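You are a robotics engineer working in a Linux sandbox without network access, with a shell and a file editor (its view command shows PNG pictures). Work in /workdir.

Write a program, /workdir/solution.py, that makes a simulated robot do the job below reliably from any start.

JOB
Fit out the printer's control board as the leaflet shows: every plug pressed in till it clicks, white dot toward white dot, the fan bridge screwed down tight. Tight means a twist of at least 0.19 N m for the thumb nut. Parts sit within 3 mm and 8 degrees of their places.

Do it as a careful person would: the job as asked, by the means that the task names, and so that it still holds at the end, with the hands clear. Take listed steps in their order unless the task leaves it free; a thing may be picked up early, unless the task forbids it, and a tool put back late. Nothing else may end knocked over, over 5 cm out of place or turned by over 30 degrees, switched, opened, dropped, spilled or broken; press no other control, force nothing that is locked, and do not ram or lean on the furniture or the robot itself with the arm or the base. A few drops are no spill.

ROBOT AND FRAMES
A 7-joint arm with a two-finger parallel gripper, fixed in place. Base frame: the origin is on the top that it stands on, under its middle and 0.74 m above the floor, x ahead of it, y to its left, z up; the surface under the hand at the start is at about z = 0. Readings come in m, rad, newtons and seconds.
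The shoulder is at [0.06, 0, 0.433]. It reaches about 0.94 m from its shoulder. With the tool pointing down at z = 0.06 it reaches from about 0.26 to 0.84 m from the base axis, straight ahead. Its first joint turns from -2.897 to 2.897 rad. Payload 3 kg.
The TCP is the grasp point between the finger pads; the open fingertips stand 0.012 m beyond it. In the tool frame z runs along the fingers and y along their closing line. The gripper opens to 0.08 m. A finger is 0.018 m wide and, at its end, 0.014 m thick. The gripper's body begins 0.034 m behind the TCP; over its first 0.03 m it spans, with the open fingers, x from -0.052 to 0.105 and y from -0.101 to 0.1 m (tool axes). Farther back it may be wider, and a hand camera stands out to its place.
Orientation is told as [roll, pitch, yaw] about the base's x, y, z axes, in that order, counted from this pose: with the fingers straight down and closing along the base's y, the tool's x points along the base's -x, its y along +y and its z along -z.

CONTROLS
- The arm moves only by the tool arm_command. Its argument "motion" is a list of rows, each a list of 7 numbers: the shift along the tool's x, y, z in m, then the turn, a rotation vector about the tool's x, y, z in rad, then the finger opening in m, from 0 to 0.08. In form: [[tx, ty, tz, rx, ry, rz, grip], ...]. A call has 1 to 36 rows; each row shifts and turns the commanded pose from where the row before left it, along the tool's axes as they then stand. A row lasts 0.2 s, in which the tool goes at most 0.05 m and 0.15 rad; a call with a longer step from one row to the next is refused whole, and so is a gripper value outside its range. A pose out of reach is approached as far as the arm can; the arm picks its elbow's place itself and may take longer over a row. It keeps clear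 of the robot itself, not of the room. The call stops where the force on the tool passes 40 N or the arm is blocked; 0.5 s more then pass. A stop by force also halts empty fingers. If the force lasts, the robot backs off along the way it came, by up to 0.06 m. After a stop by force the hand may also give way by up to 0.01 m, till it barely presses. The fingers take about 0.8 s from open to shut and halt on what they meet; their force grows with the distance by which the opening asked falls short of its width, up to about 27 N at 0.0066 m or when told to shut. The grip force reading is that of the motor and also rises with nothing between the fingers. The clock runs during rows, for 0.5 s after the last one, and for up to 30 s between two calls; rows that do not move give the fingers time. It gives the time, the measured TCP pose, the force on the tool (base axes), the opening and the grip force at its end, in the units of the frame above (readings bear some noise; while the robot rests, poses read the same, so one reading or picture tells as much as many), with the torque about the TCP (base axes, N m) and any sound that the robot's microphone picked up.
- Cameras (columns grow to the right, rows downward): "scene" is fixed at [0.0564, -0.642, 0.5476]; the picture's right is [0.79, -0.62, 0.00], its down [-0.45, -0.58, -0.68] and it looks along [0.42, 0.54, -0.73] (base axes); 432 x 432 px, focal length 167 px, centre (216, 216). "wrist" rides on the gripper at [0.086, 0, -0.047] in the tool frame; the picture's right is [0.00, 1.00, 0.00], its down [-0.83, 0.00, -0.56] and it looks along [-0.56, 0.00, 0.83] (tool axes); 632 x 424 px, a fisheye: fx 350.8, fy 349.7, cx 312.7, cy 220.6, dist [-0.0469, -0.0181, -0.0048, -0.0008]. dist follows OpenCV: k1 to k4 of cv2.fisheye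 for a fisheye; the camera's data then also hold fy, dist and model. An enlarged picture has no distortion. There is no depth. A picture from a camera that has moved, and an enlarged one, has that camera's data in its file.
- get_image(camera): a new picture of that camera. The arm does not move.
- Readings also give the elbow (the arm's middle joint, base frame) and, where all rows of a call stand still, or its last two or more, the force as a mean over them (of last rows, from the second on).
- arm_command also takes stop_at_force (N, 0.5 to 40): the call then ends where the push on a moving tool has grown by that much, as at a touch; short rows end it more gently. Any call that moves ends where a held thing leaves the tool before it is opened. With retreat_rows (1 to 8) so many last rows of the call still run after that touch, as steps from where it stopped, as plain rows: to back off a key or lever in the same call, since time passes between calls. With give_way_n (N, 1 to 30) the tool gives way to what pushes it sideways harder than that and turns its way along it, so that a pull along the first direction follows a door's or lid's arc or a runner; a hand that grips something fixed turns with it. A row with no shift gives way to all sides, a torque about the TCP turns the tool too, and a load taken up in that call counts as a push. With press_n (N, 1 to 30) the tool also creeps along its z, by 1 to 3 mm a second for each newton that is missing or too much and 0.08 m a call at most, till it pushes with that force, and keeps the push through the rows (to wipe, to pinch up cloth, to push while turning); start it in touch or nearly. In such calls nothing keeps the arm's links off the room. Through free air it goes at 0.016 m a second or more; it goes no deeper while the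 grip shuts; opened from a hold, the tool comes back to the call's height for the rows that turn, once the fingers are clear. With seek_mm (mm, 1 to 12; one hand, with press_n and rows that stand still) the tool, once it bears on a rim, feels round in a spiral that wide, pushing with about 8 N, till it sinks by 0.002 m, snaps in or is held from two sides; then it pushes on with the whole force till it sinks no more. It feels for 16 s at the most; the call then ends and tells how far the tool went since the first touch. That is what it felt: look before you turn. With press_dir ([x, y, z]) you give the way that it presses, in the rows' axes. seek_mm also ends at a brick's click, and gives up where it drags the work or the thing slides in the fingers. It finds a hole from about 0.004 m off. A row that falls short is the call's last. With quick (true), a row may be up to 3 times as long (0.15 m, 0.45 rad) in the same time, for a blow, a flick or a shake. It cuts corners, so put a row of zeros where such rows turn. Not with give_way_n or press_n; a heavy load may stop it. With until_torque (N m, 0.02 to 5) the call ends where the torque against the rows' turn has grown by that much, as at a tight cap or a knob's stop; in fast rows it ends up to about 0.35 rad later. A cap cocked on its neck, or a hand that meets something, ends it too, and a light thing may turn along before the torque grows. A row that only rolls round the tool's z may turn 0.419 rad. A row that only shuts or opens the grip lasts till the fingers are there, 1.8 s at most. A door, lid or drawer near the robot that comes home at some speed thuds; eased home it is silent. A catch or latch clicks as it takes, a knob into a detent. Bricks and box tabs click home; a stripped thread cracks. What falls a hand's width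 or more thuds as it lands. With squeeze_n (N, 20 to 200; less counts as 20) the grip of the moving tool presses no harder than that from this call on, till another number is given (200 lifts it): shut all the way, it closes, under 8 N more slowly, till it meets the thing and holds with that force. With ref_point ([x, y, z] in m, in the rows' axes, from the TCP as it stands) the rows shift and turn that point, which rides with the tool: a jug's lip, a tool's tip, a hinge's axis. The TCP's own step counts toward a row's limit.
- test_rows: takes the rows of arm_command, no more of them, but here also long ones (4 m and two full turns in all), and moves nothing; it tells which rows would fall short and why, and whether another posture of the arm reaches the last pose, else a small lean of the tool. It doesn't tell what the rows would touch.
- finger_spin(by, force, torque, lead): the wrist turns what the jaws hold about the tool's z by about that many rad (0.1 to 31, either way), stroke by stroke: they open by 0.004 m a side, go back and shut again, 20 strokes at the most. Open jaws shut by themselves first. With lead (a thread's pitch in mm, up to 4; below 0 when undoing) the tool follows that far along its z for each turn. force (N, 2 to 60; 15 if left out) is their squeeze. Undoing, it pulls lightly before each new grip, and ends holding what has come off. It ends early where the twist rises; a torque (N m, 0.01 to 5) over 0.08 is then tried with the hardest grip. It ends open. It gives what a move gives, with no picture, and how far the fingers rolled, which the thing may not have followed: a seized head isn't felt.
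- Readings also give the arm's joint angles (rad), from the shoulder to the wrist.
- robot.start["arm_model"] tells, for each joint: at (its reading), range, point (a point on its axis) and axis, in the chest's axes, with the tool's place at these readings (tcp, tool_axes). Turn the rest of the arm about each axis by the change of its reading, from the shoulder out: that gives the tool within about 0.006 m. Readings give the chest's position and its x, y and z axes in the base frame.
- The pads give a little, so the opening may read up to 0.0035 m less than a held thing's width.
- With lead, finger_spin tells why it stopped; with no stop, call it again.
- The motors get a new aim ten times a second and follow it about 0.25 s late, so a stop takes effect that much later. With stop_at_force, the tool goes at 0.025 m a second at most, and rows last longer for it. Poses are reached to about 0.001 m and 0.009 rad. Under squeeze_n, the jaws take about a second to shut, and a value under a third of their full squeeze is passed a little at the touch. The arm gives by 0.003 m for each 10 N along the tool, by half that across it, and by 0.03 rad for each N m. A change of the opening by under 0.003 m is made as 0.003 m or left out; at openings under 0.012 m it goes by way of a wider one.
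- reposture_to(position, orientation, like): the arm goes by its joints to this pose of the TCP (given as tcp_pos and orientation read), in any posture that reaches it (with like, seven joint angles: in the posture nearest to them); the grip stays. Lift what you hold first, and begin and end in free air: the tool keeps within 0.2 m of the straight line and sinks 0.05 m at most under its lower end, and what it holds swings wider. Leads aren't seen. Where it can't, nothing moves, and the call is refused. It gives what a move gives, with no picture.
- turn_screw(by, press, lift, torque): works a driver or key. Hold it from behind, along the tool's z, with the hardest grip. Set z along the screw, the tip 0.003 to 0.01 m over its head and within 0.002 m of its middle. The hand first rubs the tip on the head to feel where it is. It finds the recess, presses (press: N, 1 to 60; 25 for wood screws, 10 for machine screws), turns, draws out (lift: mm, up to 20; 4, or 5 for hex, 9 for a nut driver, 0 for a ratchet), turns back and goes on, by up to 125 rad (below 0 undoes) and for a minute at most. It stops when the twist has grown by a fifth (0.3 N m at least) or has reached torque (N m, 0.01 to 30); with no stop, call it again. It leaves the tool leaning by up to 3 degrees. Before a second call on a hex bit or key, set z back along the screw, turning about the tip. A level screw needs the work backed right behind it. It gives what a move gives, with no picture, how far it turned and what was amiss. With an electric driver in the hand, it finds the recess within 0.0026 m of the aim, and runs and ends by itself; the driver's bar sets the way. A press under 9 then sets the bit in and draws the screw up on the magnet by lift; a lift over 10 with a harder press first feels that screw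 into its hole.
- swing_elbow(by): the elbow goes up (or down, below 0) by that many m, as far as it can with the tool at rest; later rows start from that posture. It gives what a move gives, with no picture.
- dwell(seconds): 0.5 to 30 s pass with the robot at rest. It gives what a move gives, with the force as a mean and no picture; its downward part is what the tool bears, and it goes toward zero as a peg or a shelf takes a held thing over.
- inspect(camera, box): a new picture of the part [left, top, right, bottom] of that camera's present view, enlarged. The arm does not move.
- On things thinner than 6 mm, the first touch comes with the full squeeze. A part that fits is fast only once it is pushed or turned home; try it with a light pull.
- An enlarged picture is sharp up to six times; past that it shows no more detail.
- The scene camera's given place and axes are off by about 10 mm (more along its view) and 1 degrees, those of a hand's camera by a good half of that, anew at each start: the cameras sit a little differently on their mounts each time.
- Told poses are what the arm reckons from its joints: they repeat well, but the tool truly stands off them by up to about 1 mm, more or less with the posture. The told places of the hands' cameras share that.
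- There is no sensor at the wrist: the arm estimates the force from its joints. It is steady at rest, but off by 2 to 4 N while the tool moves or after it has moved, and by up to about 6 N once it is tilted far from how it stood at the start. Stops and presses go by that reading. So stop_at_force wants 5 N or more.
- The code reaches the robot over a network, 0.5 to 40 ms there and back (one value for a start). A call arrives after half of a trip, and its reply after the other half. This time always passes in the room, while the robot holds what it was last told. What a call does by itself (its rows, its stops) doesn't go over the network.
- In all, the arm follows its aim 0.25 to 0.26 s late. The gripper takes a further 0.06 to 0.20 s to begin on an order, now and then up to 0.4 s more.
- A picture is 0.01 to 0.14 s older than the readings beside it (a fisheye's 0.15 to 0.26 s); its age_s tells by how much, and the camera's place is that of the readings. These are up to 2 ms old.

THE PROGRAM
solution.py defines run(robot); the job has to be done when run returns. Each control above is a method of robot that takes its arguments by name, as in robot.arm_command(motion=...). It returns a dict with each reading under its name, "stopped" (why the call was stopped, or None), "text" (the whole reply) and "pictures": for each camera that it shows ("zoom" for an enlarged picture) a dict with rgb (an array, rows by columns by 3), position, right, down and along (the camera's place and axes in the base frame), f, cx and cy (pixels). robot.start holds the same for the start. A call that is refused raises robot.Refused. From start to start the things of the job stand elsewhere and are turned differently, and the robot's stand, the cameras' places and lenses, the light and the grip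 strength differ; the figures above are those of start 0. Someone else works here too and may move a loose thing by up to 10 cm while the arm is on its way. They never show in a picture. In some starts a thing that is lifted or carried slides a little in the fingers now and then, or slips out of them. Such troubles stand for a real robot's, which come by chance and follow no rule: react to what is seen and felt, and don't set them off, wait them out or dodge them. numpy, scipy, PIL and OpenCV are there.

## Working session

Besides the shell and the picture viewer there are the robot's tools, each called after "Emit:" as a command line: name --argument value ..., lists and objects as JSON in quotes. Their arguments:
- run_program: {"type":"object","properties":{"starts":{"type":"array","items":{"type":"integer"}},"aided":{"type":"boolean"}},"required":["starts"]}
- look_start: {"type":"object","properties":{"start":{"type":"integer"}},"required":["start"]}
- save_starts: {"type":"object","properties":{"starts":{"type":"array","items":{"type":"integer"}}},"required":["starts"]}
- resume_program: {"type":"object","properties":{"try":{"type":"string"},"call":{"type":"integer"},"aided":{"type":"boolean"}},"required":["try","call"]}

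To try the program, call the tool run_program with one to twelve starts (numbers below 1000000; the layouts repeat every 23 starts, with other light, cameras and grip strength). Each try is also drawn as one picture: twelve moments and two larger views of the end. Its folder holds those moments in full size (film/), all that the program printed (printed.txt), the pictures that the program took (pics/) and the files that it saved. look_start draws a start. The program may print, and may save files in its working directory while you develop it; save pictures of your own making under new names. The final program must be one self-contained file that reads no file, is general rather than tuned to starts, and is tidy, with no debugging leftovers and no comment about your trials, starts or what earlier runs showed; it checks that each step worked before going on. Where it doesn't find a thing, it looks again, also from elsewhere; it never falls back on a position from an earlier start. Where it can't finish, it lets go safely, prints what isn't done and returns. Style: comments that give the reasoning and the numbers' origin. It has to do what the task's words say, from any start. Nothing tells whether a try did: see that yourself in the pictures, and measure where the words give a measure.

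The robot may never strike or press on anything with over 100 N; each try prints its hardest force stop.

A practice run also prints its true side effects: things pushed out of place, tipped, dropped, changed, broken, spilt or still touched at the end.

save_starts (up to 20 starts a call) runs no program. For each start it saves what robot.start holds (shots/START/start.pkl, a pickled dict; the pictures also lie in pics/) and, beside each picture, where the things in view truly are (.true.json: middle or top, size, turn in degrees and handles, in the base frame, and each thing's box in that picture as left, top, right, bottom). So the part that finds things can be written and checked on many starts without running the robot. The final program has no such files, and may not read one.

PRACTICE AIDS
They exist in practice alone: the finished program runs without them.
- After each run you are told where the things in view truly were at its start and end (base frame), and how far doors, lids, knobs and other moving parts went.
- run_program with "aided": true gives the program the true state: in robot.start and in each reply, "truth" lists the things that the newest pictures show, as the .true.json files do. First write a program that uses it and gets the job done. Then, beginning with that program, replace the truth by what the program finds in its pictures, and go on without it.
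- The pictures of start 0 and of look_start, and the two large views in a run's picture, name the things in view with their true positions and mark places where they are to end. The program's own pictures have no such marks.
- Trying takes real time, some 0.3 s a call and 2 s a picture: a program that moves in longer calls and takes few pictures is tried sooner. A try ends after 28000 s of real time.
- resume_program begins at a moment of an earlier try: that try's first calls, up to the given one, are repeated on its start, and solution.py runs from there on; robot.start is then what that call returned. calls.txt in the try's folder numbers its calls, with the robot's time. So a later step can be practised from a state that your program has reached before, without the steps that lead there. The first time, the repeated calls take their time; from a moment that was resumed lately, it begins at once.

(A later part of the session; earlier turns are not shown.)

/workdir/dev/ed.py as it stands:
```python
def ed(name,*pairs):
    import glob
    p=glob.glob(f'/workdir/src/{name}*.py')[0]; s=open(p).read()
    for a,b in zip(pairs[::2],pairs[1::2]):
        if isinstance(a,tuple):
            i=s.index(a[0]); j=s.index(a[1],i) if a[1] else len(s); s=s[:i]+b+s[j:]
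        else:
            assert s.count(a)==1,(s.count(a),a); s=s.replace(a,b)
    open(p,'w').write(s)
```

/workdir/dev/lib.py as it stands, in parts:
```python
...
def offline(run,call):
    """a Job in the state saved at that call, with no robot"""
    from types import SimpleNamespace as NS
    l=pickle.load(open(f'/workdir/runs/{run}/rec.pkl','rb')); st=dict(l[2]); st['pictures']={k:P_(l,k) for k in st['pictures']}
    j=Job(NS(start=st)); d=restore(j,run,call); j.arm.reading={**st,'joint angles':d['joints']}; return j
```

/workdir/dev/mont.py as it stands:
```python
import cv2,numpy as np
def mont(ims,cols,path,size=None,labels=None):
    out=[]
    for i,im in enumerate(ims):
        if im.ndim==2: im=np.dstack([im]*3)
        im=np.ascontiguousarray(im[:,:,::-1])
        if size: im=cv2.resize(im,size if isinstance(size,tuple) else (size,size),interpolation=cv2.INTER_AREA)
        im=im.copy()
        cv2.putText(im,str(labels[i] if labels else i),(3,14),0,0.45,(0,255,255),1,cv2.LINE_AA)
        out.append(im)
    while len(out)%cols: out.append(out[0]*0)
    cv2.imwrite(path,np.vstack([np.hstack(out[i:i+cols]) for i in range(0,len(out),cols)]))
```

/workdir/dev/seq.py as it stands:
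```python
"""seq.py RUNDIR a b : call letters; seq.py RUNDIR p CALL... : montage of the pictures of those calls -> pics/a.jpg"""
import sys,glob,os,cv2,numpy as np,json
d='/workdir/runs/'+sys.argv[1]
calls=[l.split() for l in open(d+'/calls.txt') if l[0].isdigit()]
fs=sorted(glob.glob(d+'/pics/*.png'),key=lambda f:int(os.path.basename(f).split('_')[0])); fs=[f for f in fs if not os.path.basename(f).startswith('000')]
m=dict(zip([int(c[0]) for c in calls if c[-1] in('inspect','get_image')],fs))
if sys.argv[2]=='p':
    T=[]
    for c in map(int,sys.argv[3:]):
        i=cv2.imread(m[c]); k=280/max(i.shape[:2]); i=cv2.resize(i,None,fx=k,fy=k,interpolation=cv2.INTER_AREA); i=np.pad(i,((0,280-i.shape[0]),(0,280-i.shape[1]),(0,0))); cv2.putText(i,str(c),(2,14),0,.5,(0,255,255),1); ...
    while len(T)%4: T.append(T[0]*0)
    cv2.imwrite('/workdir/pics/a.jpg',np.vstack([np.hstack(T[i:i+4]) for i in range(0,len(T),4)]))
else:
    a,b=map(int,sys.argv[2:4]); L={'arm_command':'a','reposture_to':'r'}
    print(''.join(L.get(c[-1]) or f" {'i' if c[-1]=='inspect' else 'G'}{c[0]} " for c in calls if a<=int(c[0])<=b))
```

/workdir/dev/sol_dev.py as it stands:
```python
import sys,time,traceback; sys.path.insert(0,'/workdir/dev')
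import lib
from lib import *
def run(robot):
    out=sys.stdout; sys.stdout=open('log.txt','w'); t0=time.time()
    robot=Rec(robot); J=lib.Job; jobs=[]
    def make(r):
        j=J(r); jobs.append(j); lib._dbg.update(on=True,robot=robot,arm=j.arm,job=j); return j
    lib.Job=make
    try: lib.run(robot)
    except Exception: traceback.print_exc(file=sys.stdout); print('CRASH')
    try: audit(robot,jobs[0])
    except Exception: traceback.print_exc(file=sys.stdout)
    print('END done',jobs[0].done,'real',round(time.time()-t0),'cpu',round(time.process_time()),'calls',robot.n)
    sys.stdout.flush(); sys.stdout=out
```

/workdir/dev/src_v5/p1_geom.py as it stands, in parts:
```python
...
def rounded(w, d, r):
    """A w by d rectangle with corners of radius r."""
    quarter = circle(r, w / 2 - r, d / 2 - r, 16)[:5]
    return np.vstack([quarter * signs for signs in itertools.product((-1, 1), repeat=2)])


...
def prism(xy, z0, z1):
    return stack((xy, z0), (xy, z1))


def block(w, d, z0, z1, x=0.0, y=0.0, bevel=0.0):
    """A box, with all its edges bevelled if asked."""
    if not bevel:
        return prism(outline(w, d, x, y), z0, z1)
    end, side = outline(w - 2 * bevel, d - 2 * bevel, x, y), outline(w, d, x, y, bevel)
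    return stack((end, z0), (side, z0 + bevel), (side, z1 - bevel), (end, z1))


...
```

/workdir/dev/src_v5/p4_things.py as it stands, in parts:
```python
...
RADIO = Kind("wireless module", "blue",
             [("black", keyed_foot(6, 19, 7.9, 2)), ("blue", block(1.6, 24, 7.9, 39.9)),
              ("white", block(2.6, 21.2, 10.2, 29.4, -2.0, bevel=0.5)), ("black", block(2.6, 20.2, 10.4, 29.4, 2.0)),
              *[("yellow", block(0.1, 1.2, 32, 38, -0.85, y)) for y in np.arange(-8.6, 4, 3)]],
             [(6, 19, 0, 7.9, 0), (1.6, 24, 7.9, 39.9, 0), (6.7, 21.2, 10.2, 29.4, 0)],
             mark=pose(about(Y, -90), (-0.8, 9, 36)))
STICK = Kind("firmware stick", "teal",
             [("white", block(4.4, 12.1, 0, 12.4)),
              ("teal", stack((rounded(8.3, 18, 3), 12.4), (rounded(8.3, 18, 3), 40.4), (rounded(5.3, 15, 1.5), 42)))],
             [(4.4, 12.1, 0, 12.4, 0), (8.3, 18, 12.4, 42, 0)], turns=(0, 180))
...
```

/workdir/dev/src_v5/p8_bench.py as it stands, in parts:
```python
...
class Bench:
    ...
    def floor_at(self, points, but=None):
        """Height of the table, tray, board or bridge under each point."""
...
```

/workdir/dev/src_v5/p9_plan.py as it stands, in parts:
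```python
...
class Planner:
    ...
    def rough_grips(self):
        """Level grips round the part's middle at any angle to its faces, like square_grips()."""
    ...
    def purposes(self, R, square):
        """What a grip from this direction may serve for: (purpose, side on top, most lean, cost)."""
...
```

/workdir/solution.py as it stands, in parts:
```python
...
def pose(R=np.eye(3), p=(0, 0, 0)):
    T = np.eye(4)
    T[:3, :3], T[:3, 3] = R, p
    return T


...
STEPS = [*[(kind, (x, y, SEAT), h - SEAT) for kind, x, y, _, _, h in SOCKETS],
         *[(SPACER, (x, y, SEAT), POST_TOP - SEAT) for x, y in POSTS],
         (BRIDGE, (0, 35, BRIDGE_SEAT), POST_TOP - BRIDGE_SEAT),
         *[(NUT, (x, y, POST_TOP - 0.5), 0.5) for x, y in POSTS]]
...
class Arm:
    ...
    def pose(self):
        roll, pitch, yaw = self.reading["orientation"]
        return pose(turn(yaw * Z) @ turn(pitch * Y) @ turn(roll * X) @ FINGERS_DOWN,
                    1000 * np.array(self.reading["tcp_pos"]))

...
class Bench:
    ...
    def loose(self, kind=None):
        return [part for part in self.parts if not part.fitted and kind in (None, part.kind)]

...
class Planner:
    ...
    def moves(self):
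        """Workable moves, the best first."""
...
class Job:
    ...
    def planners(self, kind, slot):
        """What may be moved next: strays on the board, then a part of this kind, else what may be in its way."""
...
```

View /workdir/runs/058_start162/film.png

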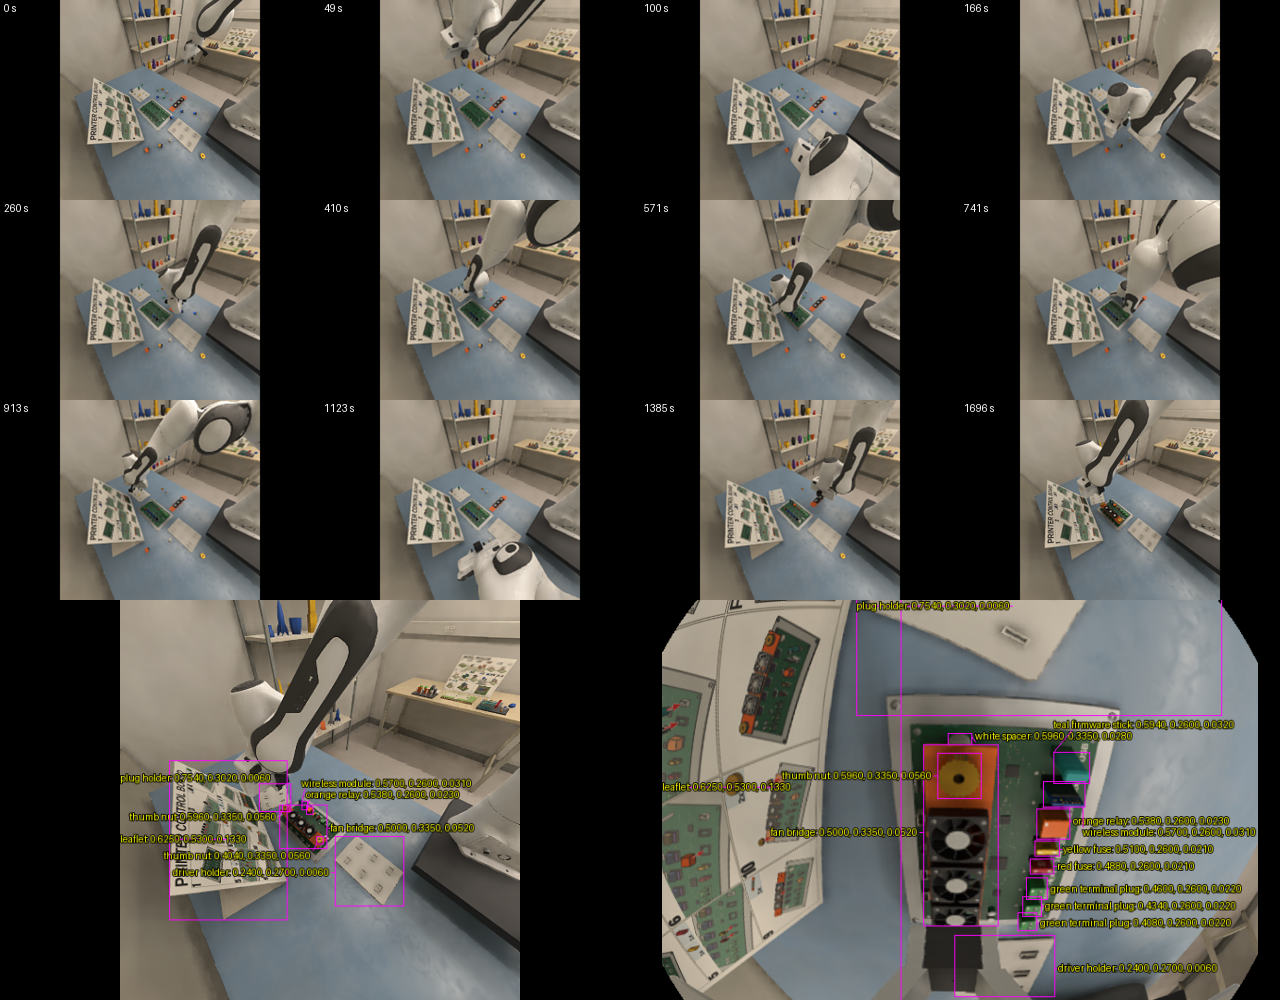

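```bash
cd /workdir && sed -n 776,800p runs/058_start162/calls.txt | tr '\n' ';'; python dev/seq.py 058_start162 p 778 795 798 799 802 804 822 862; ls -d runs/*_start{1,24,47,116,139,162} 2>/dev/null; cat src/p9*.py | sed -n 1,215p
```

```text
776 1162.0 s arm_command;777 1164.5 s reposture_to;778 1164.5 s inspect;779 1168.0 s arm_command;780 1171.5 s arm_command;781 1172.6 s arm_command;782 1174.4 s arm_command;783 1175.6 s reposture_to;784 1176.8 s reposture_to;785 1178.0 s reposture_to;786 1179.2 s reposture_to;787 1179.9 s arm_command;788 1185.5 s arm_command;789 1186.5 s arm_command;790 1187.4 s arm_command;791 1189.1 s arm_command;792 1191.1 s arm_command;793 1192.6 s reposture_to;794 1194.0 s reposture_to;795 1194.0 s inspect;796 1196.4 s arm_command;797 1198.2 s reposture_to;798 1198.2 s get_image;799 1198.3 s inspect;800 1198.4 s inspect;runs/012_start1
runs/021_start1
runs/025_start47
runs/040_start116
runs/047_start139
runs/058_start162
# ----------------------------------------------------------------------------------------------
# Choosing how to take a part and where to put it.
#
# Most plugs lie on their side. Near the table the hand can lean by some 47 degrees one way and
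# 37 the other, which is nearly a quarter turn: enough to stand a plug on the table, from where it
# is taken again from above. A fuse can't stand, so it goes straight into its socket, leaning.
# A part that lies awkwardly is first laid down in the open, or just shifted there with any grip.
# ----------------------------------------------------------------------------------------------

CLOSINGS = (about(Z, 90) @ FINGERS_DOWN, FINGERS_DOWN, about(X, 90) @ FINGERS_DOWN)     # along the part's x, y, z
FLIPS = (np.eye(3), about(Z, 180))
FIT, STAND_UP, LAY, SHIFT = "fit", "stand", "lay", "shift"
CLEAR = 1.0         # the least planned gap: about the accuracy of the arm


@functools.cache
def profile(kind, axis):
    """The part as seen along a closing axis: points 0.8 mm apart, and where its two sides lie at each."""
    steps, R = np.arange(-26, 26.1, 0.8), CLOSINGS[axis]
    points = np.array([(u, 0, w) for u in steps for w in steps]) @ R.T + kind.shape.middle
    enter, leave = kind.shape.crossings(points, np.tile(R[:, 1], (len(points), 1)))
    hit = leave > enter
    keep = hit.any(1)
    return points[keep], np.where(hit, enter, np.inf).min(1)[keep], np.where(hit, leave, -np.inf).max(1)[keep]


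@functools.cache
def grips(kind, axis, tilt):
    """Where fingers from this direction hold a part: the TCP in its frame, the width, the pads' area in touch."""
    points, near, far = profile(kind, axis)
    R = CLOSINGS[axis] @ about(Y, tilt)
    x, _, z = ((points - kind.shape.middle) @ R).T.astype(np.float32)
    places = np.array([(u, 0, z.min() - TIP + depth)
                       for u in np.arange(-15, 15.1, 1.5) for depth in range(2, 22)], np.float32)
    ahead = z - places[:, 2:]
    inside = np.minimum(FINGER_HALF - abs(x - places[:, :1]), TIP - ahead)
    # The jaws stop on the widest thing that they might meet, and hold where both of them touch.
    low = np.where(inside > -2, near, np.inf).min(1, keepdims=True)
    high = np.where(inside > -2, far, -np.inf).max(1, keepdims=True)
    area = 0.64 * ((inside > 0.5) & (ahead > -4.7) & (near < low + 0.25) & (far > high - 0.25)).sum(1)
    good = (area > 6) & ((high - low)[:, 0] > 4)        # a thinner hold can't be told from empty jaws
    places, low, high = places[good], low[good], high[good]
    return kind.shape.middle + (places + (low + high) / 2 * Y) @ R.T, (high - low)[:, 0].astype(float), area[good]


def leaning(kind, up, fingers_along, lean):
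    """The part on the level z = 0 with its side `up` on top, tipped by `lean` degrees to right the hand."""
    R = swing(up, Z)
    R = about(unit(np.cross(R @ fingers_along, -Z)), lean) @ R
    return pose(R, -(kind.shape.corners @ R[2]).min() * Z)


class Move:
    """A way to take a part (`grasp`, the tool in its frame) and to let it go (`rest`, as leaning() gives it)."""

    def __init__(self, purpose, up, taken, grasp, width, lean, cost):
        self.purpose, self.up, self.grasp, self.width, self.lean, self.cost = purpose, up, grasp, width, lean, cost
        self.tool = taken @ grasp
        self.opening = self.posture = self.goal = self.goal_posture = self.rake = None


class Planner:
    """Plans the next move of a part toward the pose `slot`, or with `aside` out of the way.

    `alone` plans as if no other loose part were there. `slack` lets the fingertips come that much
    nearer to what the part lies on, or touch it, and take it by a corner.
    """

    def __init__(self, bench, part, slot, aside=False, alone=False, slack=0.0):
        self.bench, self.arm, self.part, self.kind = bench, bench.arm, part, part.kind
        self.slot, self.aside, self.slack = slot, aside, slack
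        self.may_shift = aside or not part.moves or slack > 0   # once in the open, a part gains little by another place
        self.obstacles = bench.obstacles(but=bench.loose() if alone else [part])

    def square_grips(self):
        """Grips on two opposite faces: (the part's pose, the tool's axes and places in it, widths, costs)."""
        kind, T = self.kind, self.part.T
        poses = [T @ pose(about(Z, a)) for a in range(0, 180, 15)] if kind.round and abs(T[2, 2]) > 0.9 else [T]
        axes = (1,) if kind.round or kind is BRIDGE else range(3)
        for T, axis, tilt, flip in itertools.product(poses, axes, range(0, 360, 3), FLIPS):
            R = CLOSINGS[axis] @ about(Y, tilt) @ flip
            tool_up = T[2, :3] @ R
            if tool_up[2] < -0.45 and abs(tool_up[1]) < 0.5:
                places, widths, areas = grips(kind, axis, tilt)
                # A firm hold is wanted, about the middle of the pads and no deeper than it need be.
                beside, _, ahead = ((kind.shape.middle - places) @ R).T
                yield T, R, places, widths, 60 / areas + 0.02 * abs(beside) - 0.02 * ahead

    def rough_grips(self):
        """Level grips round the part's middle at any angle to its faces, like square_grips()."""
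        shape, T = self.kind.shape, self.part.T
        step, aside, depth = (6, 14, 5) if self.slack else (12, 8, 8)
        grid = np.array([(u, 0, w) for u in range(-aside, aside + 1, 2) for w in range(-10 - aside, 3, 2)], float)
        for yaw, pitch in itertools.product(range(0, 360, step), range(-48, 49, step)):
            R = T[:3, :3].T @ about(Z, yaw) @ about(Y, pitch) @ FINGERS_DOWN
            _, across, along = ((shape.corners - shape.middle) @ R).T
            offsets = grid[grid[:, 2] + TIP > min(along.min() + depth, 0)]      # the tips reach the middle or that deep
            places = shape.middle + (offsets + (across.min() + across.max()) / 2 * Y) @ R.T
            costs = 0.3 * np.ptp(across) + 0.03 * offsets[:, 0] ** 2 + 0.03 * (offsets[:, 2] + 3) ** 2
            # Of wide open fingers one can reach farther out; it then rakes the part in to the middle.
            for side in (0, -1, 1) if self.slack > 2 else (0,):
                if np.ptp(across) < 60:
                    raked = T @ pose(p=side * (37 - np.ptp(across) / 2) * R[:, 1])
                    yield raked, R, places, np.full(len(places), np.ptp(across)), costs + 8 * abs(side)

    def leans(self, purpose, up, limit, R, places, width):
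        """For each finger place, the least lean at which the part can be set down with the hand clear."""
        ground = -self.slot[2, 3] if purpose is FIT else 0
        spare = 5.3 if purpose is FIT and self.kind is NUT else CLEAR     # so that turning fingers pass over the fans
        needed = np.full(len(places), np.inf)
        for lean in range(limit, -1, -1):
            rest = leaning(self.kind, up, R[:, 2], lean)
            height, tool_up = apply(rest, places)[:, 2], rest[2, :3] @ R
            needed[(height + lowest(HAND, tool_up) > ground + 2 * CLEAR)
                   & (height + lowest(fingers(width), tool_up) > spare)] = lean
        return needed

    def purposes(self, R, square):
        """What a grip from this direction may serve for: (purpose, side on top, most lean, cost)."""
        kind, slant, on_top = self.kind, angle_between(R[:, 2], -Z), self.part.T[2, :3]
        upright = on_top[2] > 0.9
        if square and not self.aside and (slant < 7 or (slant < 55 and not kind.lean)):
            yield FIT, Z, 0 if slant < 7 else 14, 0.25 * min(slant, 6) + 0.02 * slant
        if square and slant < 75 and (self.may_shift if upright else kind.lean):
            yield STAND_UP, Z, kind.lean, 5 + 0.01 * slant + 5 * (not kind.lean)
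        if not square and self.may_shift:
            yield SHIFT, on_top, 14, 11 + 4 * self.part.moves
        for up in () if upright or kind is BRIDGE or abs(R[0, 1]) > 0.12 else (X, -X):
            if angle_between(R[:, 2], -up) < 75 and (on_top @ up < 0.9 or square and self.may_shift):
                yield LAY, up, 24, 10 + 0.02 * angle_between(R[:, 2], -up) + 4 * self.part.moves

    def candidates(self):
        """Lists of moves, one for each direction and purpose, that keep the hand above the ground."""
        uses = [(grip, self.purposes(grip[1], True)) for grip in self.square_grips()]
        uses += [(grip, self.purposes(grip[1], False)) for grip in self.rough_grips()]
        for (T, R, places, widths, costs), purposes in uses:
            tcps = apply(T, places)
            corners = stack((outline(2 * FINGER_HALF, widths.max(initial=0) + 30), TIP))
            tips = tcps[:, None] + corners @ (T[:3, :3] @ R).T
            free = (tips[..., 2] - self.bench.floor_at(tips, self.part)).min(1) > max(CLEAR - self.slack, 0)
            free &= tcps[:, 2] + lowest(HAND, T[2, :3] @ R) > CLEAR
            if free.any():
                failures = sum(norm(tool[:3, 3] - self.part.middle) < 25 and apart(tool, T @ pose(R))[1] < 20
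                               for tool in self.bench.failed_grips)
                for purpose, up, limit, cost in purposes:
                    yield costs[free] + cost + 3 * failures ** 2, (purpose, up, limit, T, R, places[free], widths[free])

    def can_take(self, move):
        """Find an opening with which the fingers get down round the part."""
        own, raked = self.part.boxes, apart(move.tool @ inverse(move.grasp), self.part.T)[0]
        for h in (0, 30, 60):       # the robot's plate and the leaflet overhang the table
            if gap(placed(HAND, lifted(move.tool, h)), np.vstack([self.obstacles, own]), CLEAR) < CLEAR:
                return False
        tool = shifted(move.tool, self.slack * Z)
        for margin, cost in ((8, 0), (5, 0.3), (3, 1)):
            move.opening = min(move.width + 2 * (margin + raked), 80)
            if gap(placed(fingers(move.opening, move.width), tool), self.obstacles, CLEAR) >= CLEAR:
                way = np.vstack([placed(fingers(move.opening), lifted(tool, h)) for h in (0, 7, 15, 25, 45, 68)])
                if gap(way, np.vstack([self.obstacles, own]), CLEAR) > 0.5 * CLEAR:
                    move.cost += cost
                    return True
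        return False

    def room_at(self, move, goal):
        """The hand's gap to everything when the part is at `goal` and the fingers open to let go."""
        return gap(placed(np.vstack([HAND, fingers(move.width + 6, move.width)]), goal @ move.grasp), self.obstacles, 3)

    def can_fit(self, move, short=0.0):
        """Find the turn and the least lean with which the hand gets the part to its place, or that much short of it."""
        options = []
        for a in self.kind.turns[::3 if self.kind.round else 1]:
            for lean in range(move.lean, 15 if move.grasp[2, 2] > -0.99 else 1, 2):
                goal = self.slot @ pose(about(Z, a)) @ leaning(self.kind, Z, move.grasp[:3, 2], lean)
                room = self.room_at(move, shifted(goal, short * Z))
                if room >= CLEAR:
                    posture, cost = self.arm.best_posture(goal @ move.grasp, self.obstacles, move.posture, 0.1)
                    cost += 0.4 * (3 - room) + 3 * (lean ** 2 - move.lean ** 2) / 225
                    # Under a leaning hand the camera is so low that fitted parts may hide this one.
                    above = shifted(goal, 10 * Z)
                    cost += 10 * max(0, self.bench.hidden(self.part, above, above @ move.grasp) - 0.5)
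                    options.append((cost, lean, goal, posture))
                    break
        if options:
            cost, move.lean, move.goal, move.goal_posture = min(options, key=lambda option: option[0])
            move.cost += cost
        return move.goal_posture is not None

    def can_set_down(self, move):
        """Find a bare spot near by, and a turn, for setting the part on the table."""
        rest, best = leaning(self.kind, move.up, move.grasp[:3, 2], move.lean), math.inf
        grasps = [move.grasp]
        if move.purpose is LAY:     # it is to be taken next with the hand leaning far over its top end
            grasps.append(pose(about(Z, heading(move.up)) @ about(Y, 42) @ FINGERS_DOWN @ FLIPS[1],
                               12 * move.up + self.kind.height * Z))
        if move.purpose is STAND_UP:
            grasps += [pose(FINGERS_DOWN @ flip, (self.kind.height - 4) * Z) for flip in FLIPS]
        hand = np.vstack([HAND, fingers(move.width + 16)])
        space = np.vstack([self.kind.boxes, *[placed(hand, grasp) for grasp in grasps]])
        for spot in self.bench.bare_spots(self.part, self.slot[:3, 3], 130 * (self.aside or self.part.moves > 2)):
            for a in range(0, 360, 20):
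                goal = pose(about(Z, a), spot) @ rest
                if gap(placed(space, goal), self.obstacles[len(TABLE):], 10) < 10:
                    continue
                posture, cost = self.arm.best_posture(goal @ move.grasp, self.obstacles, move.posture, 0.15)
                if cost < best and move.purpose is LAY:
                    cost += self.arm.best_posture(goal @ grasps[1], self.obstacles, posture, 0.15)[1]
                if cost < best:
                    best, move.goal, move.goal_posture = cost, goal, posture
            if best < 0.8:
                break
            best -= 0.04        # each farther spot has to be better by that much
        return move.goal is not None

    def first_workable(self, costs, purpose, up, limit, T, R, places, widths):
        """The cheapest of these finger places that the arm reaches and that collides with nothing."""
```

View /workdir/pics/a.jpg

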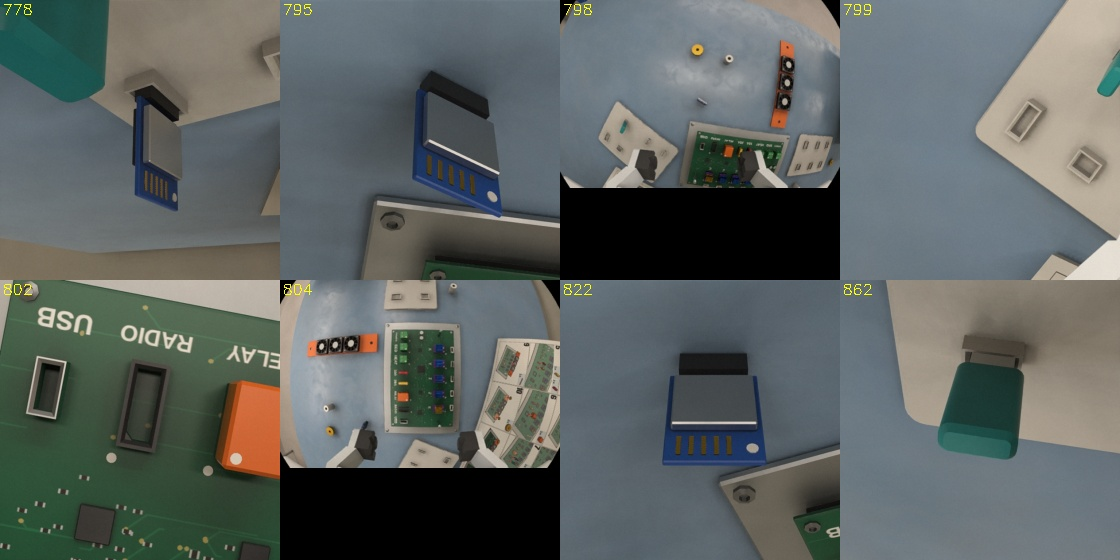

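```bash
cd /workdir; grep -n "^def lifted" -A14 src/p*.py; grep -n "def over" -A16 src/p7*.py; grep -n "def line" -A32 src/p7*.py;  grep -n "def feel" -A22 src/p7*.py; grep -n -i "wireless" runs/025_start47/log.txt runs/021_start1/log.txt | cut -c1-250 | head -30
```

```text
src/p3_coll.py:67:def lifted(tool, height):
src/p3_coll.py-68-    """The tool raised by so much: straight up, but back along the fingers beside the overhanging plate."""
src/p3_coll.py-69-    beside = gap(box(tool[:3, 3], tool[:3, 3] + 90 * Z)[None], STAND, 35) < 35
src/p3_coll.py-70-    return shifted(tool, height * (tool[:3, 2] / tool[2, 2] if beside else Z))
src/p3_coll.py-71-
src/p3_coll.py-72-
src/p3_coll.py-73-def forearm(q):
src/p3_coll.py-74-    """The tool pose for joint angles q, and boxes round the forearm and the wrist's cross joint."""
src/p3_coll.py-75-    T, elbow, wrist = forward(q)
src/p3_coll.py-76-    across = unit(np.cross(T[:3, 2], T[:3, 3] - wrist))
src/p3_coll.py-77-    along = unit(elbow - wrist - across * ((elbow - wrist) @ across))
src/p3_coll.py-78-    frame = pose(np.c_[np.cross(across, along), across, along], wrist)
src/p3_coll.py-79-    return T, np.array([box((0, -70, 0), (0, 70, 130), 58, frame), box((0, 0, 130), (0, 0, 390), 85, frame)])
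104:    def over(self, tool):
105-        """The pose over `tool` at which the hand and its load pass over all parts."""
106-        return lifted(tool, max(CARRY_HEIGHT - lowest(placed(self.body(), tool), Z), 12))
107-
108-    def rest(self, rows=1, **options):
109-        return self.call("arm_command", motion=[[0, 0, 0, 0, 0, 0, float(self.grip) / 1000]] * rows, **options)
110-
111-    def set_grip(self, opening):
112-        if abs(opening - self.grip) > 0.1:
113-            self.grip = opening
114-            self.rest()
115-
116-    def open_wide(self, *tools):
117-        """Open the fingers, so that the camera sees between them, as far as there is room here and at these poses."""
118-        obstacles = self.obstacles()
119-        for opening in (WIDE, 48, 36, 24):
120-            if all(gap(placed(fingers(opening), T), obstacles) > 1 for T in (self.pose, *tools)):
75:    def line(self, goal, step=25.0, **options):
76-        """Move straight to the pose `goal`, by at most `step` mm or degrees a row."""
77-        distance, angle = apart(self.aim, goal)
78-        n = min(36, max(1, math.ceil(distance / step), math.ceil(angle / min(step, 7))))
79-        shift = (goal[:3, 3] - self.aim[:3, 3]) / n
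80-        spin = turn_vector(self.aim[:3, :3].T @ goal[:3, :3]) / n
81-        rows = [[*(shift @ self.aim[:3, :3] @ turn(i * spin) / 1000), *spin, self.grip / 1000] for i in range(n)]
82-        self.aim = goal
83-        stopped = self.call("arm_command", motion=np.array(rows).tolist(), **options)
84-        if apart(self.pose, self.aim)[0] > 4 + GIVE * norm(self.force):
85-            self.aim, stopped = self.pose, "the arm fell short"
86-        return stopped
87-
88-    def shift(self, by, step=25.0, **options):
89-        return self.line(shifted(self.aim, by), step, **options)
90-
91-    def feel(self, goal, step=4.0):
92-        """Move to `goal`, or till something is touched; gives the height left. A stop is tried twice."""
93-        for _ in range(2):
94-            if not self.line(goal, step, stop_at_force=TOUCH) or self.pose[2, 3] < goal[2, 3] + 4:
95-                break
96-            step = min(step, 2.0)
97-        return self.pose[2, 3] - goal[2, 3]
98-
99-    def press(self, force, **options):
100-        """Press straight down with that force for two seconds."""
101-        if not self.rest(10, press_n=force, press_dir=(-self.aim[2, :3]).tolist(), **options):
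102-            self.aim = shifted(self.pose, -GIVE * self.force[2] * Z)
103-
104-    def over(self, tool):
105-        """The pose over `tool` at which the hand and its load pass over all parts."""
106-        return lifted(tool, max(CARRY_HEIGHT - lowest(placed(self.body(), tool), Z), 12))
107-
91:    def feel(self, goal, step=4.0):
92-        """Move to `goal`, or till something is touched; gives the height left. A stop is tried twice."""
93-        for _ in range(2):
94-            if not self.line(goal, step, stop_at_force=TOUCH) or self.pose[2, 3] < goal[2, 3] + 4:
95-                break
96-            step = min(step, 2.0)
97-        return self.pose[2, 3] - goal[2, 3]
98-
99-    def press(self, force, **options):
100-        """Press straight down with that force for two seconds."""
101-        if not self.rest(10, press_n=force, press_dir=(-self.aim[2, :3]).tolist(), **options):
102-            self.aim = shifted(self.pose, -GIVE * self.force[2] * Z)
103-
104-    def over(self, tool):
105-        """The pose over `tool` at which the hand and its load pass over all parts."""
106-        return lifted(tool, max(CARRY_HEIGHT - lowest(placed(self.body(), tool), Z), 12))
107-
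108-    def rest(self, rows=1, **options):
109-        return self.call("arm_command", motion=[[0, 0, 0, 0, 0, 0, float(self.grip) / 1000]] * rows, **options)
110-
111-    def set_grip(self, opening):
112-        if abs(opening - self.grip) > 0.1:
113-            self.grip = opening
runs/025_start47/log.txt:33:[31 c42] pocket wireless module [831.  299.1  25.7] up [-0.  0.  1.] ratings=[1.37]
runs/025_start47/log.txt:354:[352 c574] plan wireless module purpose=shift cost=17.1 lean=0 width=16.29 opening=32.29 tcp=[-1.24 -1.99 23.19] up=[-0.59 -0.   -0.81] d=[294.97  68.98]
runs/025_start47/log.txt:355:[353 c578] refit wireless module [831.6 300.8  25.4] up [-0.   -0.01  1.  ] ratings=[1.42 1.42] dot=1 change=[ 0.65  1.56 -0.31 -0.56  0.05  0.08] settle=0.5
runs/025_start47/log.txt:356:[354 c578] plan wireless module purpose=shift cost=16.8 lean=0 width=16.27 opening=32.27 tcp=[-1.24 -2.   23.19] up=[-0.59 -0.   -0.81] d=[0.88 0.26]
runs/025_start47/log.txt:359:[357 c591] plan wireless module purpose=fit cost=2.34 lean=0 width=24.0 opening=40.0 tcp=[ 0.    0.   34.85] up=[-0.  0. -1.] d=[ 6.37 67.46]
runs/025_start47/log.txt:360:[358 c595] refit wireless module [638.3 166.   23.6] up [-0.48 -0.31  0.82] ratings=[0.53 0.75] dot=0 change=[ -0.38  19.17   7.22   8.84 -47.19 148.64] settle=-4.02
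runs/025_start47/log.txt:361:[359 c595] MISHAP  text=the wireless module isn't where it was at=[638.7 158.4  79.9] t=860.8
runs/025_start47/log.txt:363:[361 c599] pocket wireless module [827.4 297.9  22.6] up [ 0. -0.  1.] ratings=[0.44]
runs/025_start47/log.txt:377:[375 c619] pocket wireless module [835.7 302.8  26.1] up [-0. -0.  1.] ratings=[0.57]
runs/025_start47/log.txt:378:[376 c620] examine wireless module [635.6 158.7  18.1] up [-0.03 -0.    1.  ] ratings=[1.53]
runs/025_start47/log.txt:379:[377 c620] plan wireless module purpose=fit cost=2.29 lean=0 width=24.0 opening=40.0 tcp=[ 0.    0.   34.85] up=[-0.  0. -1.] d=[281.19 134.39]
runs/025_start47/log.txt:380:[378 c623] refit wireless module [637.  158.8  19. ] up [-0.01 -0.01  1.  ] ratings=[1.29 1.31] dot=1 change=[ 0.94 -0.81 -0.89 -0.61  0.09  0.14] settle=0.94
runs/025_start47/log.txt:381:[379 c623] plan wireless module purpose=fit cost=2.07 lean=0 width=24.0 opening=40.0 tcp=[ 0.    0.   34.85] up=[-0.  0. -1.] d=[1.31 0.38]
runs/025_start47/log.txt:383:[381 c630] held wireless module [569.9 257.8  87.1] up [-0.02 -0.01  1.  ] ratings=[1.5] change=[-1.77 -0.87  0.87  0.59  0.82  0.23]
runs/025_start47/log.txt:385:[383 c633] held wireless module [569.1 259.1  45.3] up [ 0. -0.  1.] ratings=[1.27 1.17 0.94 0.92 0.93 0.45 0.69] change=[-2.    0.14  0.78 -0.02 -0.13 -0.17]
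runs/025_start47/log.txt:387:[385 c633] place wireless module [567.6 259.1  46.4] up [ 0. -0.  1.] score=0.68 board=[ 1.22  0.75  0.51 -0.06 -0.04  0.07]
runs/025_start47/log.txt:389:[387 c635] held wireless module [569.5 259.7  38.7] up [ 0.01 -0.    1.  ] ratings=[1.19 1.17 0.96 0.92 0.82 0.38 0.53] change=[-1.5  -0.05  1.34 -0.14 -0.41 -0.26]
runs/025_start47/log.txt:391:[389 c635] place wireless module [568.  259.7  39.8] up [ 0.01 -0.    1.  ] score=0.59 board=[ 0.16  0.61 -0.34  0.03  0.05  0.05]
runs/025_start47/log.txt:395:[393 c640] DONE wireless module t=908.8
```

```bash
cd /workdir; sed -n 215,270p src/p9*.py; sed -n 65,71p src/p4*.py; grep -n "^HAND" -A10 src/p3*.py; ls runs/025_start47/state runs/040_start116/state | tr '\n' ' '; grep -h "plan \(wireless\|firmware\)" runs/0[2-5]*/log.txt | grep -v "purpose=fit " | sed -E 's/.*plan (\w+) \w+ (purpose=\S+).*/\1 \2/' | sort | uniq -c;  grep -l "plan \(wireless\|firmware\).*purpose=shift" runs/0[2-5]*/log.txt | tr '\n' ' '
```

```text
        """The cheapest of these finger places that the arm reaches and that collides with nothing."""
        leans = self.leans(purpose, up, limit, R, places, widths.max())
        costs = costs + 3 * (leans / (limit + 1)) ** 2
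        strays = abs(norm((apply(T, places) - SHOULDER)[:, :2], axis=1) - 500)      # from the middle of the reach
        for _ in range(32 if self.slack else 16):
            i = costs.argmin()
            if costs[i] == math.inf:
                break
            move = Move(purpose, up, T, pose(R, places[i]), widths[i], int(leans[i]), costs[i])
            costs[norm(places - places[i], axis=1) < 2.5] = math.inf
            if self.can_take(move):
                move.posture, effort = self.arm.best_posture(move.tool, self.obstacles, pull=0.15)
                move.cost += effort
                if move.posture is None:
                    costs[strays > strays[i] - (1 if self.slack else 3)] = math.inf
                elif purpose is not FIT or self.can_fit(move):
                    return move
        return None

    def moves(self):
        """Workable moves, the best first."""
        found = []
        for costs, details in sorted(self.candidates(), key=lambda item: item[0].min()) + [(None, None)]:
            found.sort(key=lambda move: move.cost)
            while found and (costs is None or found[0].cost < costs.min() + 0.5):
                move = found.pop(0)
                if move.purpose is FIT or self.can_set_down(move):
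                    yield move
            move = costs is not None and self.first_workable(costs, *details)
            found += [move] if move else []

    def hindrances(self):
        """The loose parts that are in the way of the best moves."""
        found = []
        for move in itertools.islice(self.moves(), 12):
            tools = [move.tool, lifted(move.tool, 20)] + [move.goal @ move.grasp] * (move.purpose is FIT)
            hand = np.vstack([placed(np.vstack([HAND, fingers(move.opening, move.width)]), tool) for tool in tools])
            found += [part for part in self.bench.loose()
                      if part not in [self.part, *found] and gap(hand, part.boxes) < 2 * CLEAR]
        return found

    def way_out(self, grasp, width):
        """A move that puts the part, held as it is, on the table: upright if it can be, else with the hand straight."""
        for purpose, up, limit in ((STAND_UP, Z, self.kind.lean), (SHIFT, -grasp[:3, 2], 0)):
            lean = self.leans(purpose, up, limit, grasp[:3, :3], grasp[None, :3, 3], width)[0]
            move = Move(purpose, up, self.part.T, grasp, width, min(lean, limit), 0)
            if (lean <= limit or purpose is SHIFT) and self.can_set_down(move):
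                return move
        raise Mishap("there is no room to put the part down")


class Fetcher(Planner):
    """Plans to take the bridge and, before it is set down again, to rake in a part that is out of reach with it."""

    def __init__(self, bench, bridge, far, dip):
        super().__init__(bench, bridge, bridge.T, aside=True)
RADIO = Kind("wireless module", "blue",
             [("black", keyed_foot(6, 19, 7.9, 2)), ("blue", block(1.6, 24, 7.9, 39.9)),
              ("white", block(2.6, 21.2, 10.2, 29.4, -2.0, bevel=0.5)), ("black", block(2.6, 20.2, 10.4, 29.4, 2.0)),
              *[("yellow", block(0.1, 1.2, 32, 38, -0.85, y)) for y in np.arange(-8.6, 4, 3)]],
             [(6, 19, 0, 7.9, 0), (1.6, 24, 7.9, 39.9, 0), (6.7, 21.2, 10.2, 29.4, 0)],
             mark=pose(about(Y, -90), (-0.8, 9, 36)))
STICK = Kind("firmware stick", "teal",
45:HAND = np.array([
46-    box((-21, -102, -52), (21, 102, -34), 2), box((-26, -103, -75), (26, 103, -52), 2),
47-    box((-32, -104, -126), (32, 104, -75), 2), *OUTRIGGERS,
48-    box((26, -7, -100), (85, 7, -68), 2),                                       # the camera's bracket
49-    box((-25, -85, -150), (25, 85, -120), 20), box((0, 0, -245), (0, 0, -170), 54)])
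50-
51-# The table; the arm's own trunk; the plate that it stands on, which overhangs the table; its mast.
52-TABLE = np.array([box((-2000, -2000, -100), (2000, 2000, 0))])
53-TRUNK = np.array([box((-20, 0, 100), (60, 0, 170), 75), box((60, 0, 100), (60, 0, 440), 75)])
54-STAND = np.array([*TRUNK, box((-300, -130, 72), (147, 222, 103), 4), box((-300, -95, 0), (100, 185, 72)),
55-                  box((-165, 168, 100), (-165, 168, 2000), 55)])
runs/025_start47/state: 138.pkl 181.pkl 198.pkl 246.pkl 300.pkl 339.pkl 381.pkl 419.pkl 470.pkl 520.pkl 55.pkl 574.pkl 595.pkl 640.pkl 690.pkl 710.pkl 733.pkl 754.pkl 799.pkl 844.pkl 97.pkl       8 firmware purpose=lay
      4 firmware purpose=stand*
     74 wireless purpose=lay
      2 wireless purpose=shift
      6 wireless purpose=stand*
runs/025_start47/log.txt ls: cannot access 'runs/040_start116/state': No such file or directory
```

```bash
cd /workdir; cmp solution.py dev/final_v5.py && echo same; grep "plan \(wireless\|firmware\)" runs/0[2-5]*/log.txt | grep -v "purpose=fit " | sed -E 's/runs\/([^\/]*).*plan (\w+) \w+ (purpose=\S+).*width=(\S+).*/\1 \2 \3 \4/' | uniq -c; cd dev; cat > t_pk.py <<'EOF'
from lib import *
run,call=sys.argv[1],int(sys.argv[2])
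j=offline(run,call); b=j.bench; kind,place,depth=STEPS[j.done]; slot=b.board@pose(p=place); print(kind.name,b.loose(kind)[0].middle)
for pl in itertools.islice(j.planners(kind,slot),4):
    t=time.time(); ms=list(itertools.islice(pl.moves(),int(sys.argv[3]) if len(sys.argv)>3 else 6)); print(pl.part.kind.name,'aside',pl.aside,'slack',pl.slack,round(time.time()-t,1),'s')
    for m in ms: print('   ',m.purpose,round(m.cost,1),'w',round(m.width,1),'tcp',m.grasp[:3,3],'z',m.grasp[:3,2],'y',m.grasp[:3,1],'xup',m.tool[2,0].round(2))
EOF
python t_pk.py 025_start47 574 8
```

```text
same
      2 022_start20 wireless purpose=stand* 24.0
      2 022_start7 firmware purpose=stand* 18.0
      2 024_start20 wireless purpose=stand* 24.0
      1 025_start47 wireless purpose=shift 16.29
      1 025_start47 wireless purpose=shift 16.27
      2 025_start47 firmware purpose=lay 18.0
      2 034_start39 wireless purpose=lay 39.9
     56 034_start39 wireless purpose=lay 24.0
      2 034_start41 firmware purpose=stand* 18.0
      4 034_start42 firmware purpose=lay 18.0
      2 034_start43 wireless purpose=stand* 24.0
      2 035_start44 wireless purpose=lay 19.0
      2 052_start129 firmware purpose=lay 42.0
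      2 052_start136 wireless purpose=lay 24.0
      3 052_start145 wireless purpose=lay 19.0
      2 052_start145 wireless purpose=lay 24.0
      2 053_start131 wireless purpose=lay 39.9
      2 053_start137 wireless purpose=lay 39.9
      1 053_start137 wireless purpose=lay 24.0
      2 054_start145 wireless purpose=lay 24.0
wireless module [830.96 299.07  25.74]
wireless module aside False slack 0.0 3.0 s
    shift 17.1 w 16.3 tcp [-1.24 -1.99 23.19] z [ 0.31  0.5  -0.81] y [-0.85  0.53 -0.  ] xup -0.59
    shift 17.3 w 18.8 tcp [-1.63 -1.69 23.19] z [ 0.41  0.42 -0.81] y [-0.72  0.69 -0.  ] xup -0.59
    shift 18.1 w 20.8 tcp [-1.58 -1.07 25.98] z [ 0.49  0.33 -0.81] y [-0.56  0.83 -0.  ] xup -0.59
    shift 18.2 w 18.8 tcp [-1.63 -1.69 23.19] z [ 0.41  0.42 -0.81] y [ 0.72 -0.69  0.  ] xup 0.59
    shift 18.2 w 18.8 tcp [-1.13 -1.17 23.6 ] z [ 0.28  0.29 -0.91] y [-0.72  0.69 -0.  ] xup -0.41
    shift 18.2 w 20.8 tcp [-1.35 -0.92 23.6 ] z [ 0.34  0.23 -0.91] y [-0.56  0.83 -0.  ] xup -0.41
    shift 18.5 w 20.8 tcp [-1.94 -1.32 23.19] z [ 0.49  0.33 -0.81] y [ 0.56 -0.83  0.  ] xup 0.59
    shift 19.0 w 20.8 tcp [-1.35 -0.92 23.6 ] z [ 0.34  0.23 -0.91] y [ 0.56 -0.83  0.  ] xup 0.41
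firmware stick aside True slack 0.0 0.6 s
    stand 10.8 w 8.3 tcp [ 0.    4.96 36.26] z [-0.   -0.31 -0.95] y [-1.  0.  0.] xup 0.31
    stand 10.8 w 8.3 tcp [ 0.    4.13 36.43] z [-0.   -0.26 -0.97] y [-1.  0.  0.] xup 0.26
    stand 10.9 w 8.3 tcp [ 0.    5.4  35.07] z [-0.   -0.36 -0.93] y [-1.  0.  0.] xup 0.36
    stand 10.9 w 8.3 tcp [ 0.    5.15 36.25] z [-0.   -0.41 -0.91] y [-1.  0.  0.] xup 0.41
    stand 10.9 w 8.3 tcp [ 0.    4.96 36.26] z [-0.   -0.31 -0.95] y [ 1.  0. -0.] xup -0.31
    stand 10.9 w 8.3 tcp [ 0.    3.29 36.49] z [-0.   -0.21 -0.98] y [-1.  0.  0.] xup 0.21
    stand 10.9 w 8.3 tcp [ 0.    4.13 36.43] z [-0.   -0.26 -0.97] y [ 1.  0. -0.] xup -0.26
    stand 11.0 w 8.3 tcp [ 0.    5.4  35.07] z [-0.   -0.36 -0.93] y [ 1.  0. -0.] xup -0.36
wireless module aside False slack 1.5 8.0 s
    shift 17.1 w 16.3 tcp [-1.24 -1.99 23.19] z [ 0.31  0.5  -0.81] y [-0.85  0.53 -0.  ] xup -0.59
    shift 17.2 w 17.6 tcp [-1.45 -1.85 23.19] z [ 0.36  0.46 -0.81] y [-0.79  0.61 -0.  ] xup -0.59
    shift 17.3 w 18.8 tcp [-1.63 -1.69 23.19] z [ 0.41  0.42 -0.81] y [-0.72  0.69 -0.  ] xup -0.59
    shift 17.4 w 14.8 tcp [-1.03 -2.11 23.19] z [ 0.26  0.53 -0.81] y [-0.9   0.44 -0.  ] xup -0.59
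    shift 17.4 w 17.6 tcp [-1.23 -1.58 23.41] z [ 0.31  0.39 -0.87] y [-0.79  0.61 -0.  ] xup -0.5
    shift 17.4 w 18.8 tcp [-1.39 -1.44 23.41] z [ 0.35  0.36 -0.87] y [-0.72  0.69 -0.  ] xup -0.5
    shift 17.6 w 19.8 tcp [-1.55 -1.26 23.41] z [ 0.38  0.32 -0.87] y [-0.65  0.76 -0.  ] xup -0.5
    shift 17.6 w 16.3 tcp [-1.06 -1.69 23.42] z [ 0.26  0.42 -0.87] y [-0.85  0.53 -0.  ] xup -0.5
wireless module aside False slack 3 8.9 s
    shift 17.1 w 16.3 tcp [-1.24 -1.99 23.19] z [ 0.31  0.5  -0.81] y [-0.85  0.53 -0.  ] xup -0.59
    shift 17.2 w 17.6 tcp [-1.45 -1.85 23.19] z [ 0.36  0.46 -0.81] y [-0.79  0.61 -0.  ] xup -0.59
    shift 17.3 w 18.8 tcp [-1.63 -1.69 23.19] z [ 0.41  0.42 -0.81] y [-0.72  0.69 -0.  ] xup -0.59
    shift 17.4 w 14.8 tcp [-1.03 -2.11 23.19] z [ 0.26  0.53 -0.81] y [-0.9   0.44 -0.  ] xup -0.59
    shift 17.4 w 17.6 tcp [-1.23 -1.58 23.41] z [ 0.31  0.39 -0.87] y [-0.79  0.61 -0.  ] xup -0.5
    shift 17.4 w 18.8 tcp [-1.39 -1.44 23.41] z [ 0.35  0.36 -0.87] y [-0.72  0.69 -0.  ] xup -0.5
    shift 17.6 w 19.8 tcp [-1.55 -1.26 23.41] z [ 0.38  0.32 -0.87] y [-0.65  0.76 -0.  ] xup -0.5
    shift 17.6 w 16.3 tcp [-1.06 -1.69 23.42] z [ 0.26  0.42 -0.87] y [-0.85  0.53 -0.  ] xup -0.5
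```

```bash
cd /workdir/dev && grep -n "^DRIVER_HOLDER\|^PLUG_HOLDER\|^def holder\|^BOARD_TOP" -A3 ../src/p4*.py | cut -c1-160; python - <<'EOF'
from ed import ed
ed('p9','''        uses += [(grip, self.purposes(grip[1], False)) for grip in self.rough_grips()]
''','''        if self.slack or not self.bench.in_pocket(self.part):       # a rough grip turns a plug, and its tray with it
            uses += [(grip, self.purposes(grip[1], False)) for grip in self.rough_grips()]
''')
ed('p8','''    def settled(self, kind, T, eye, most):''','''    def in_pocket(self, part):
        return not part.kind.round and part.T[2, 2] > 0.99 and self.floor_at(part.middle) == TRAY_TOP

    def settled(self, kind, T, eye, most):''','(T, (94, 64), 6)','(T, (94, 64), TRAY_TOP)','((RADIO, (70, 35, 6)), (STICK, (46, -35, 6)))','((RADIO, (70, 35, TRAY_TOP)), (STICK, (46, -35, TRAY_TOP)))')
EOF
```

```text
91:BOARD_TOP = 9.8
92-POSTS = ((-96, 35), (96, 35))
93-POST_TOP = 45.4
94-SEAT = 1.4          # the sockets' floor
--
139:def holder_model(pockets):
140-    """A 6 mm tray with pockets (x, y, w, d) whose walls stand 4.5 mm high."""
141-    solids = [("white", block(w, d, 6, 10.5, x, y)) for x, y, w, d in pockets]
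142-    solids.append(("white", prism(rounded(188, 128, 8), 0, 6)))
--
146:DRIVER_HOLDER = holder_model([(x, y, 17.6, 24.2) for x in (-60, 0, 60) for y in (-35, 35)])
147:PLUG_HOLDER = holder_model([*[(x, 35, 17.2, 14.2) for x in (-69, -22, 25)], (70, 35, 11.2, 24.2),
148-                            (-69.5, -35, 6.2, 19.4), (-24, -35, 6.2, 19.4), (46, -35, 9.5, 17.2)])
149-
150-# The leaflet is a card folded like a roof; its frame is the middle of its front foot.
```

```bash
cd /workdir/dev && sed -n 130,145p ../src/p4*.py | cut -c1-130; python - <<'EOF'
from ed import ed
ed('p4','''def holder_model(pockets):
    """A 6 mm tray with pockets (x, y, w, d) whose walls stand 4.5 mm high."""
    solids = [("white", block(w, d, 6, 10.5, x, y)) for x, y, w, d in pockets]
    solids.append(("white", prism(rounded(188, 128, 8), 0, 6)))''','''TRAY_TOP = 6


def holder_model(pockets):
    """A tray with pockets (x, y, w, d) whose walls stand 4.5 mm high."""
    solids = [("white", block(w, d, TRAY_TOP, TRAY_TOP + 4.5, x, y)) for x, y, w, d in pockets]
    solids.append(("white", prism(rounded(188, 128, 8), 0, TRAY_TOP)))''')
EOF
python t_pk.py 025_start47 574 2 | head -5; cd ..; python dev/build.py dev
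```

```text
    return Shape(solids, 1.6, [("any", block(258, 174, -9.8, -5.8))]), np.array(boxes)


BOARD, BOARD_BOXES = board_model()
WALL = np.array([box((-2000, 390, 0), (2000, 900, 2000))])      # behind the leaflet, with its cable trunk
PCB, PLATE = Shape([("pcb", block(220, 140, -1.6, 0))], 50), Shape([("white", block(258, 174, -9.8, -5.8))], 50)
TERMINALS = Shape([("green", block(w + 5, d + 5, 0, h, x, y)) for kind, x, y, w, d, h in SOCKETS if kind is GREEN], 50)


def holder_model(pockets):
    """A 6 mm tray with pockets (x, y, w, d) whose walls stand 4.5 mm high."""
    solids = [("white", block(w, d, 6, 10.5, x, y)) for x, y, w, d in pockets]
    solids.append(("white", prism(rounded(188, 128, 8), 0, 6)))
    return Shape(solids, 2.5), np.array([box(corners.min(0), corners.max(0)) for _, corners in solids])


wireless module [830.96 299.07  25.74]
wireless module aside False slack 0.0 1.7 s
wireless module aside False slack 1.5 6.7 s
    shift 17.1 w 16.3 tcp [-1.24 -1.99 23.19] z [ 0.31  0.5  -0.81] y [-0.85  0.53 -0.  ] xup -0.59
    shift 17.2 w 17.6 tcp [-1.45 -1.85 23.19] z [ 0.36  0.46 -0.81] y [-0.79  0.61 -0.  ] xup -0.59
```

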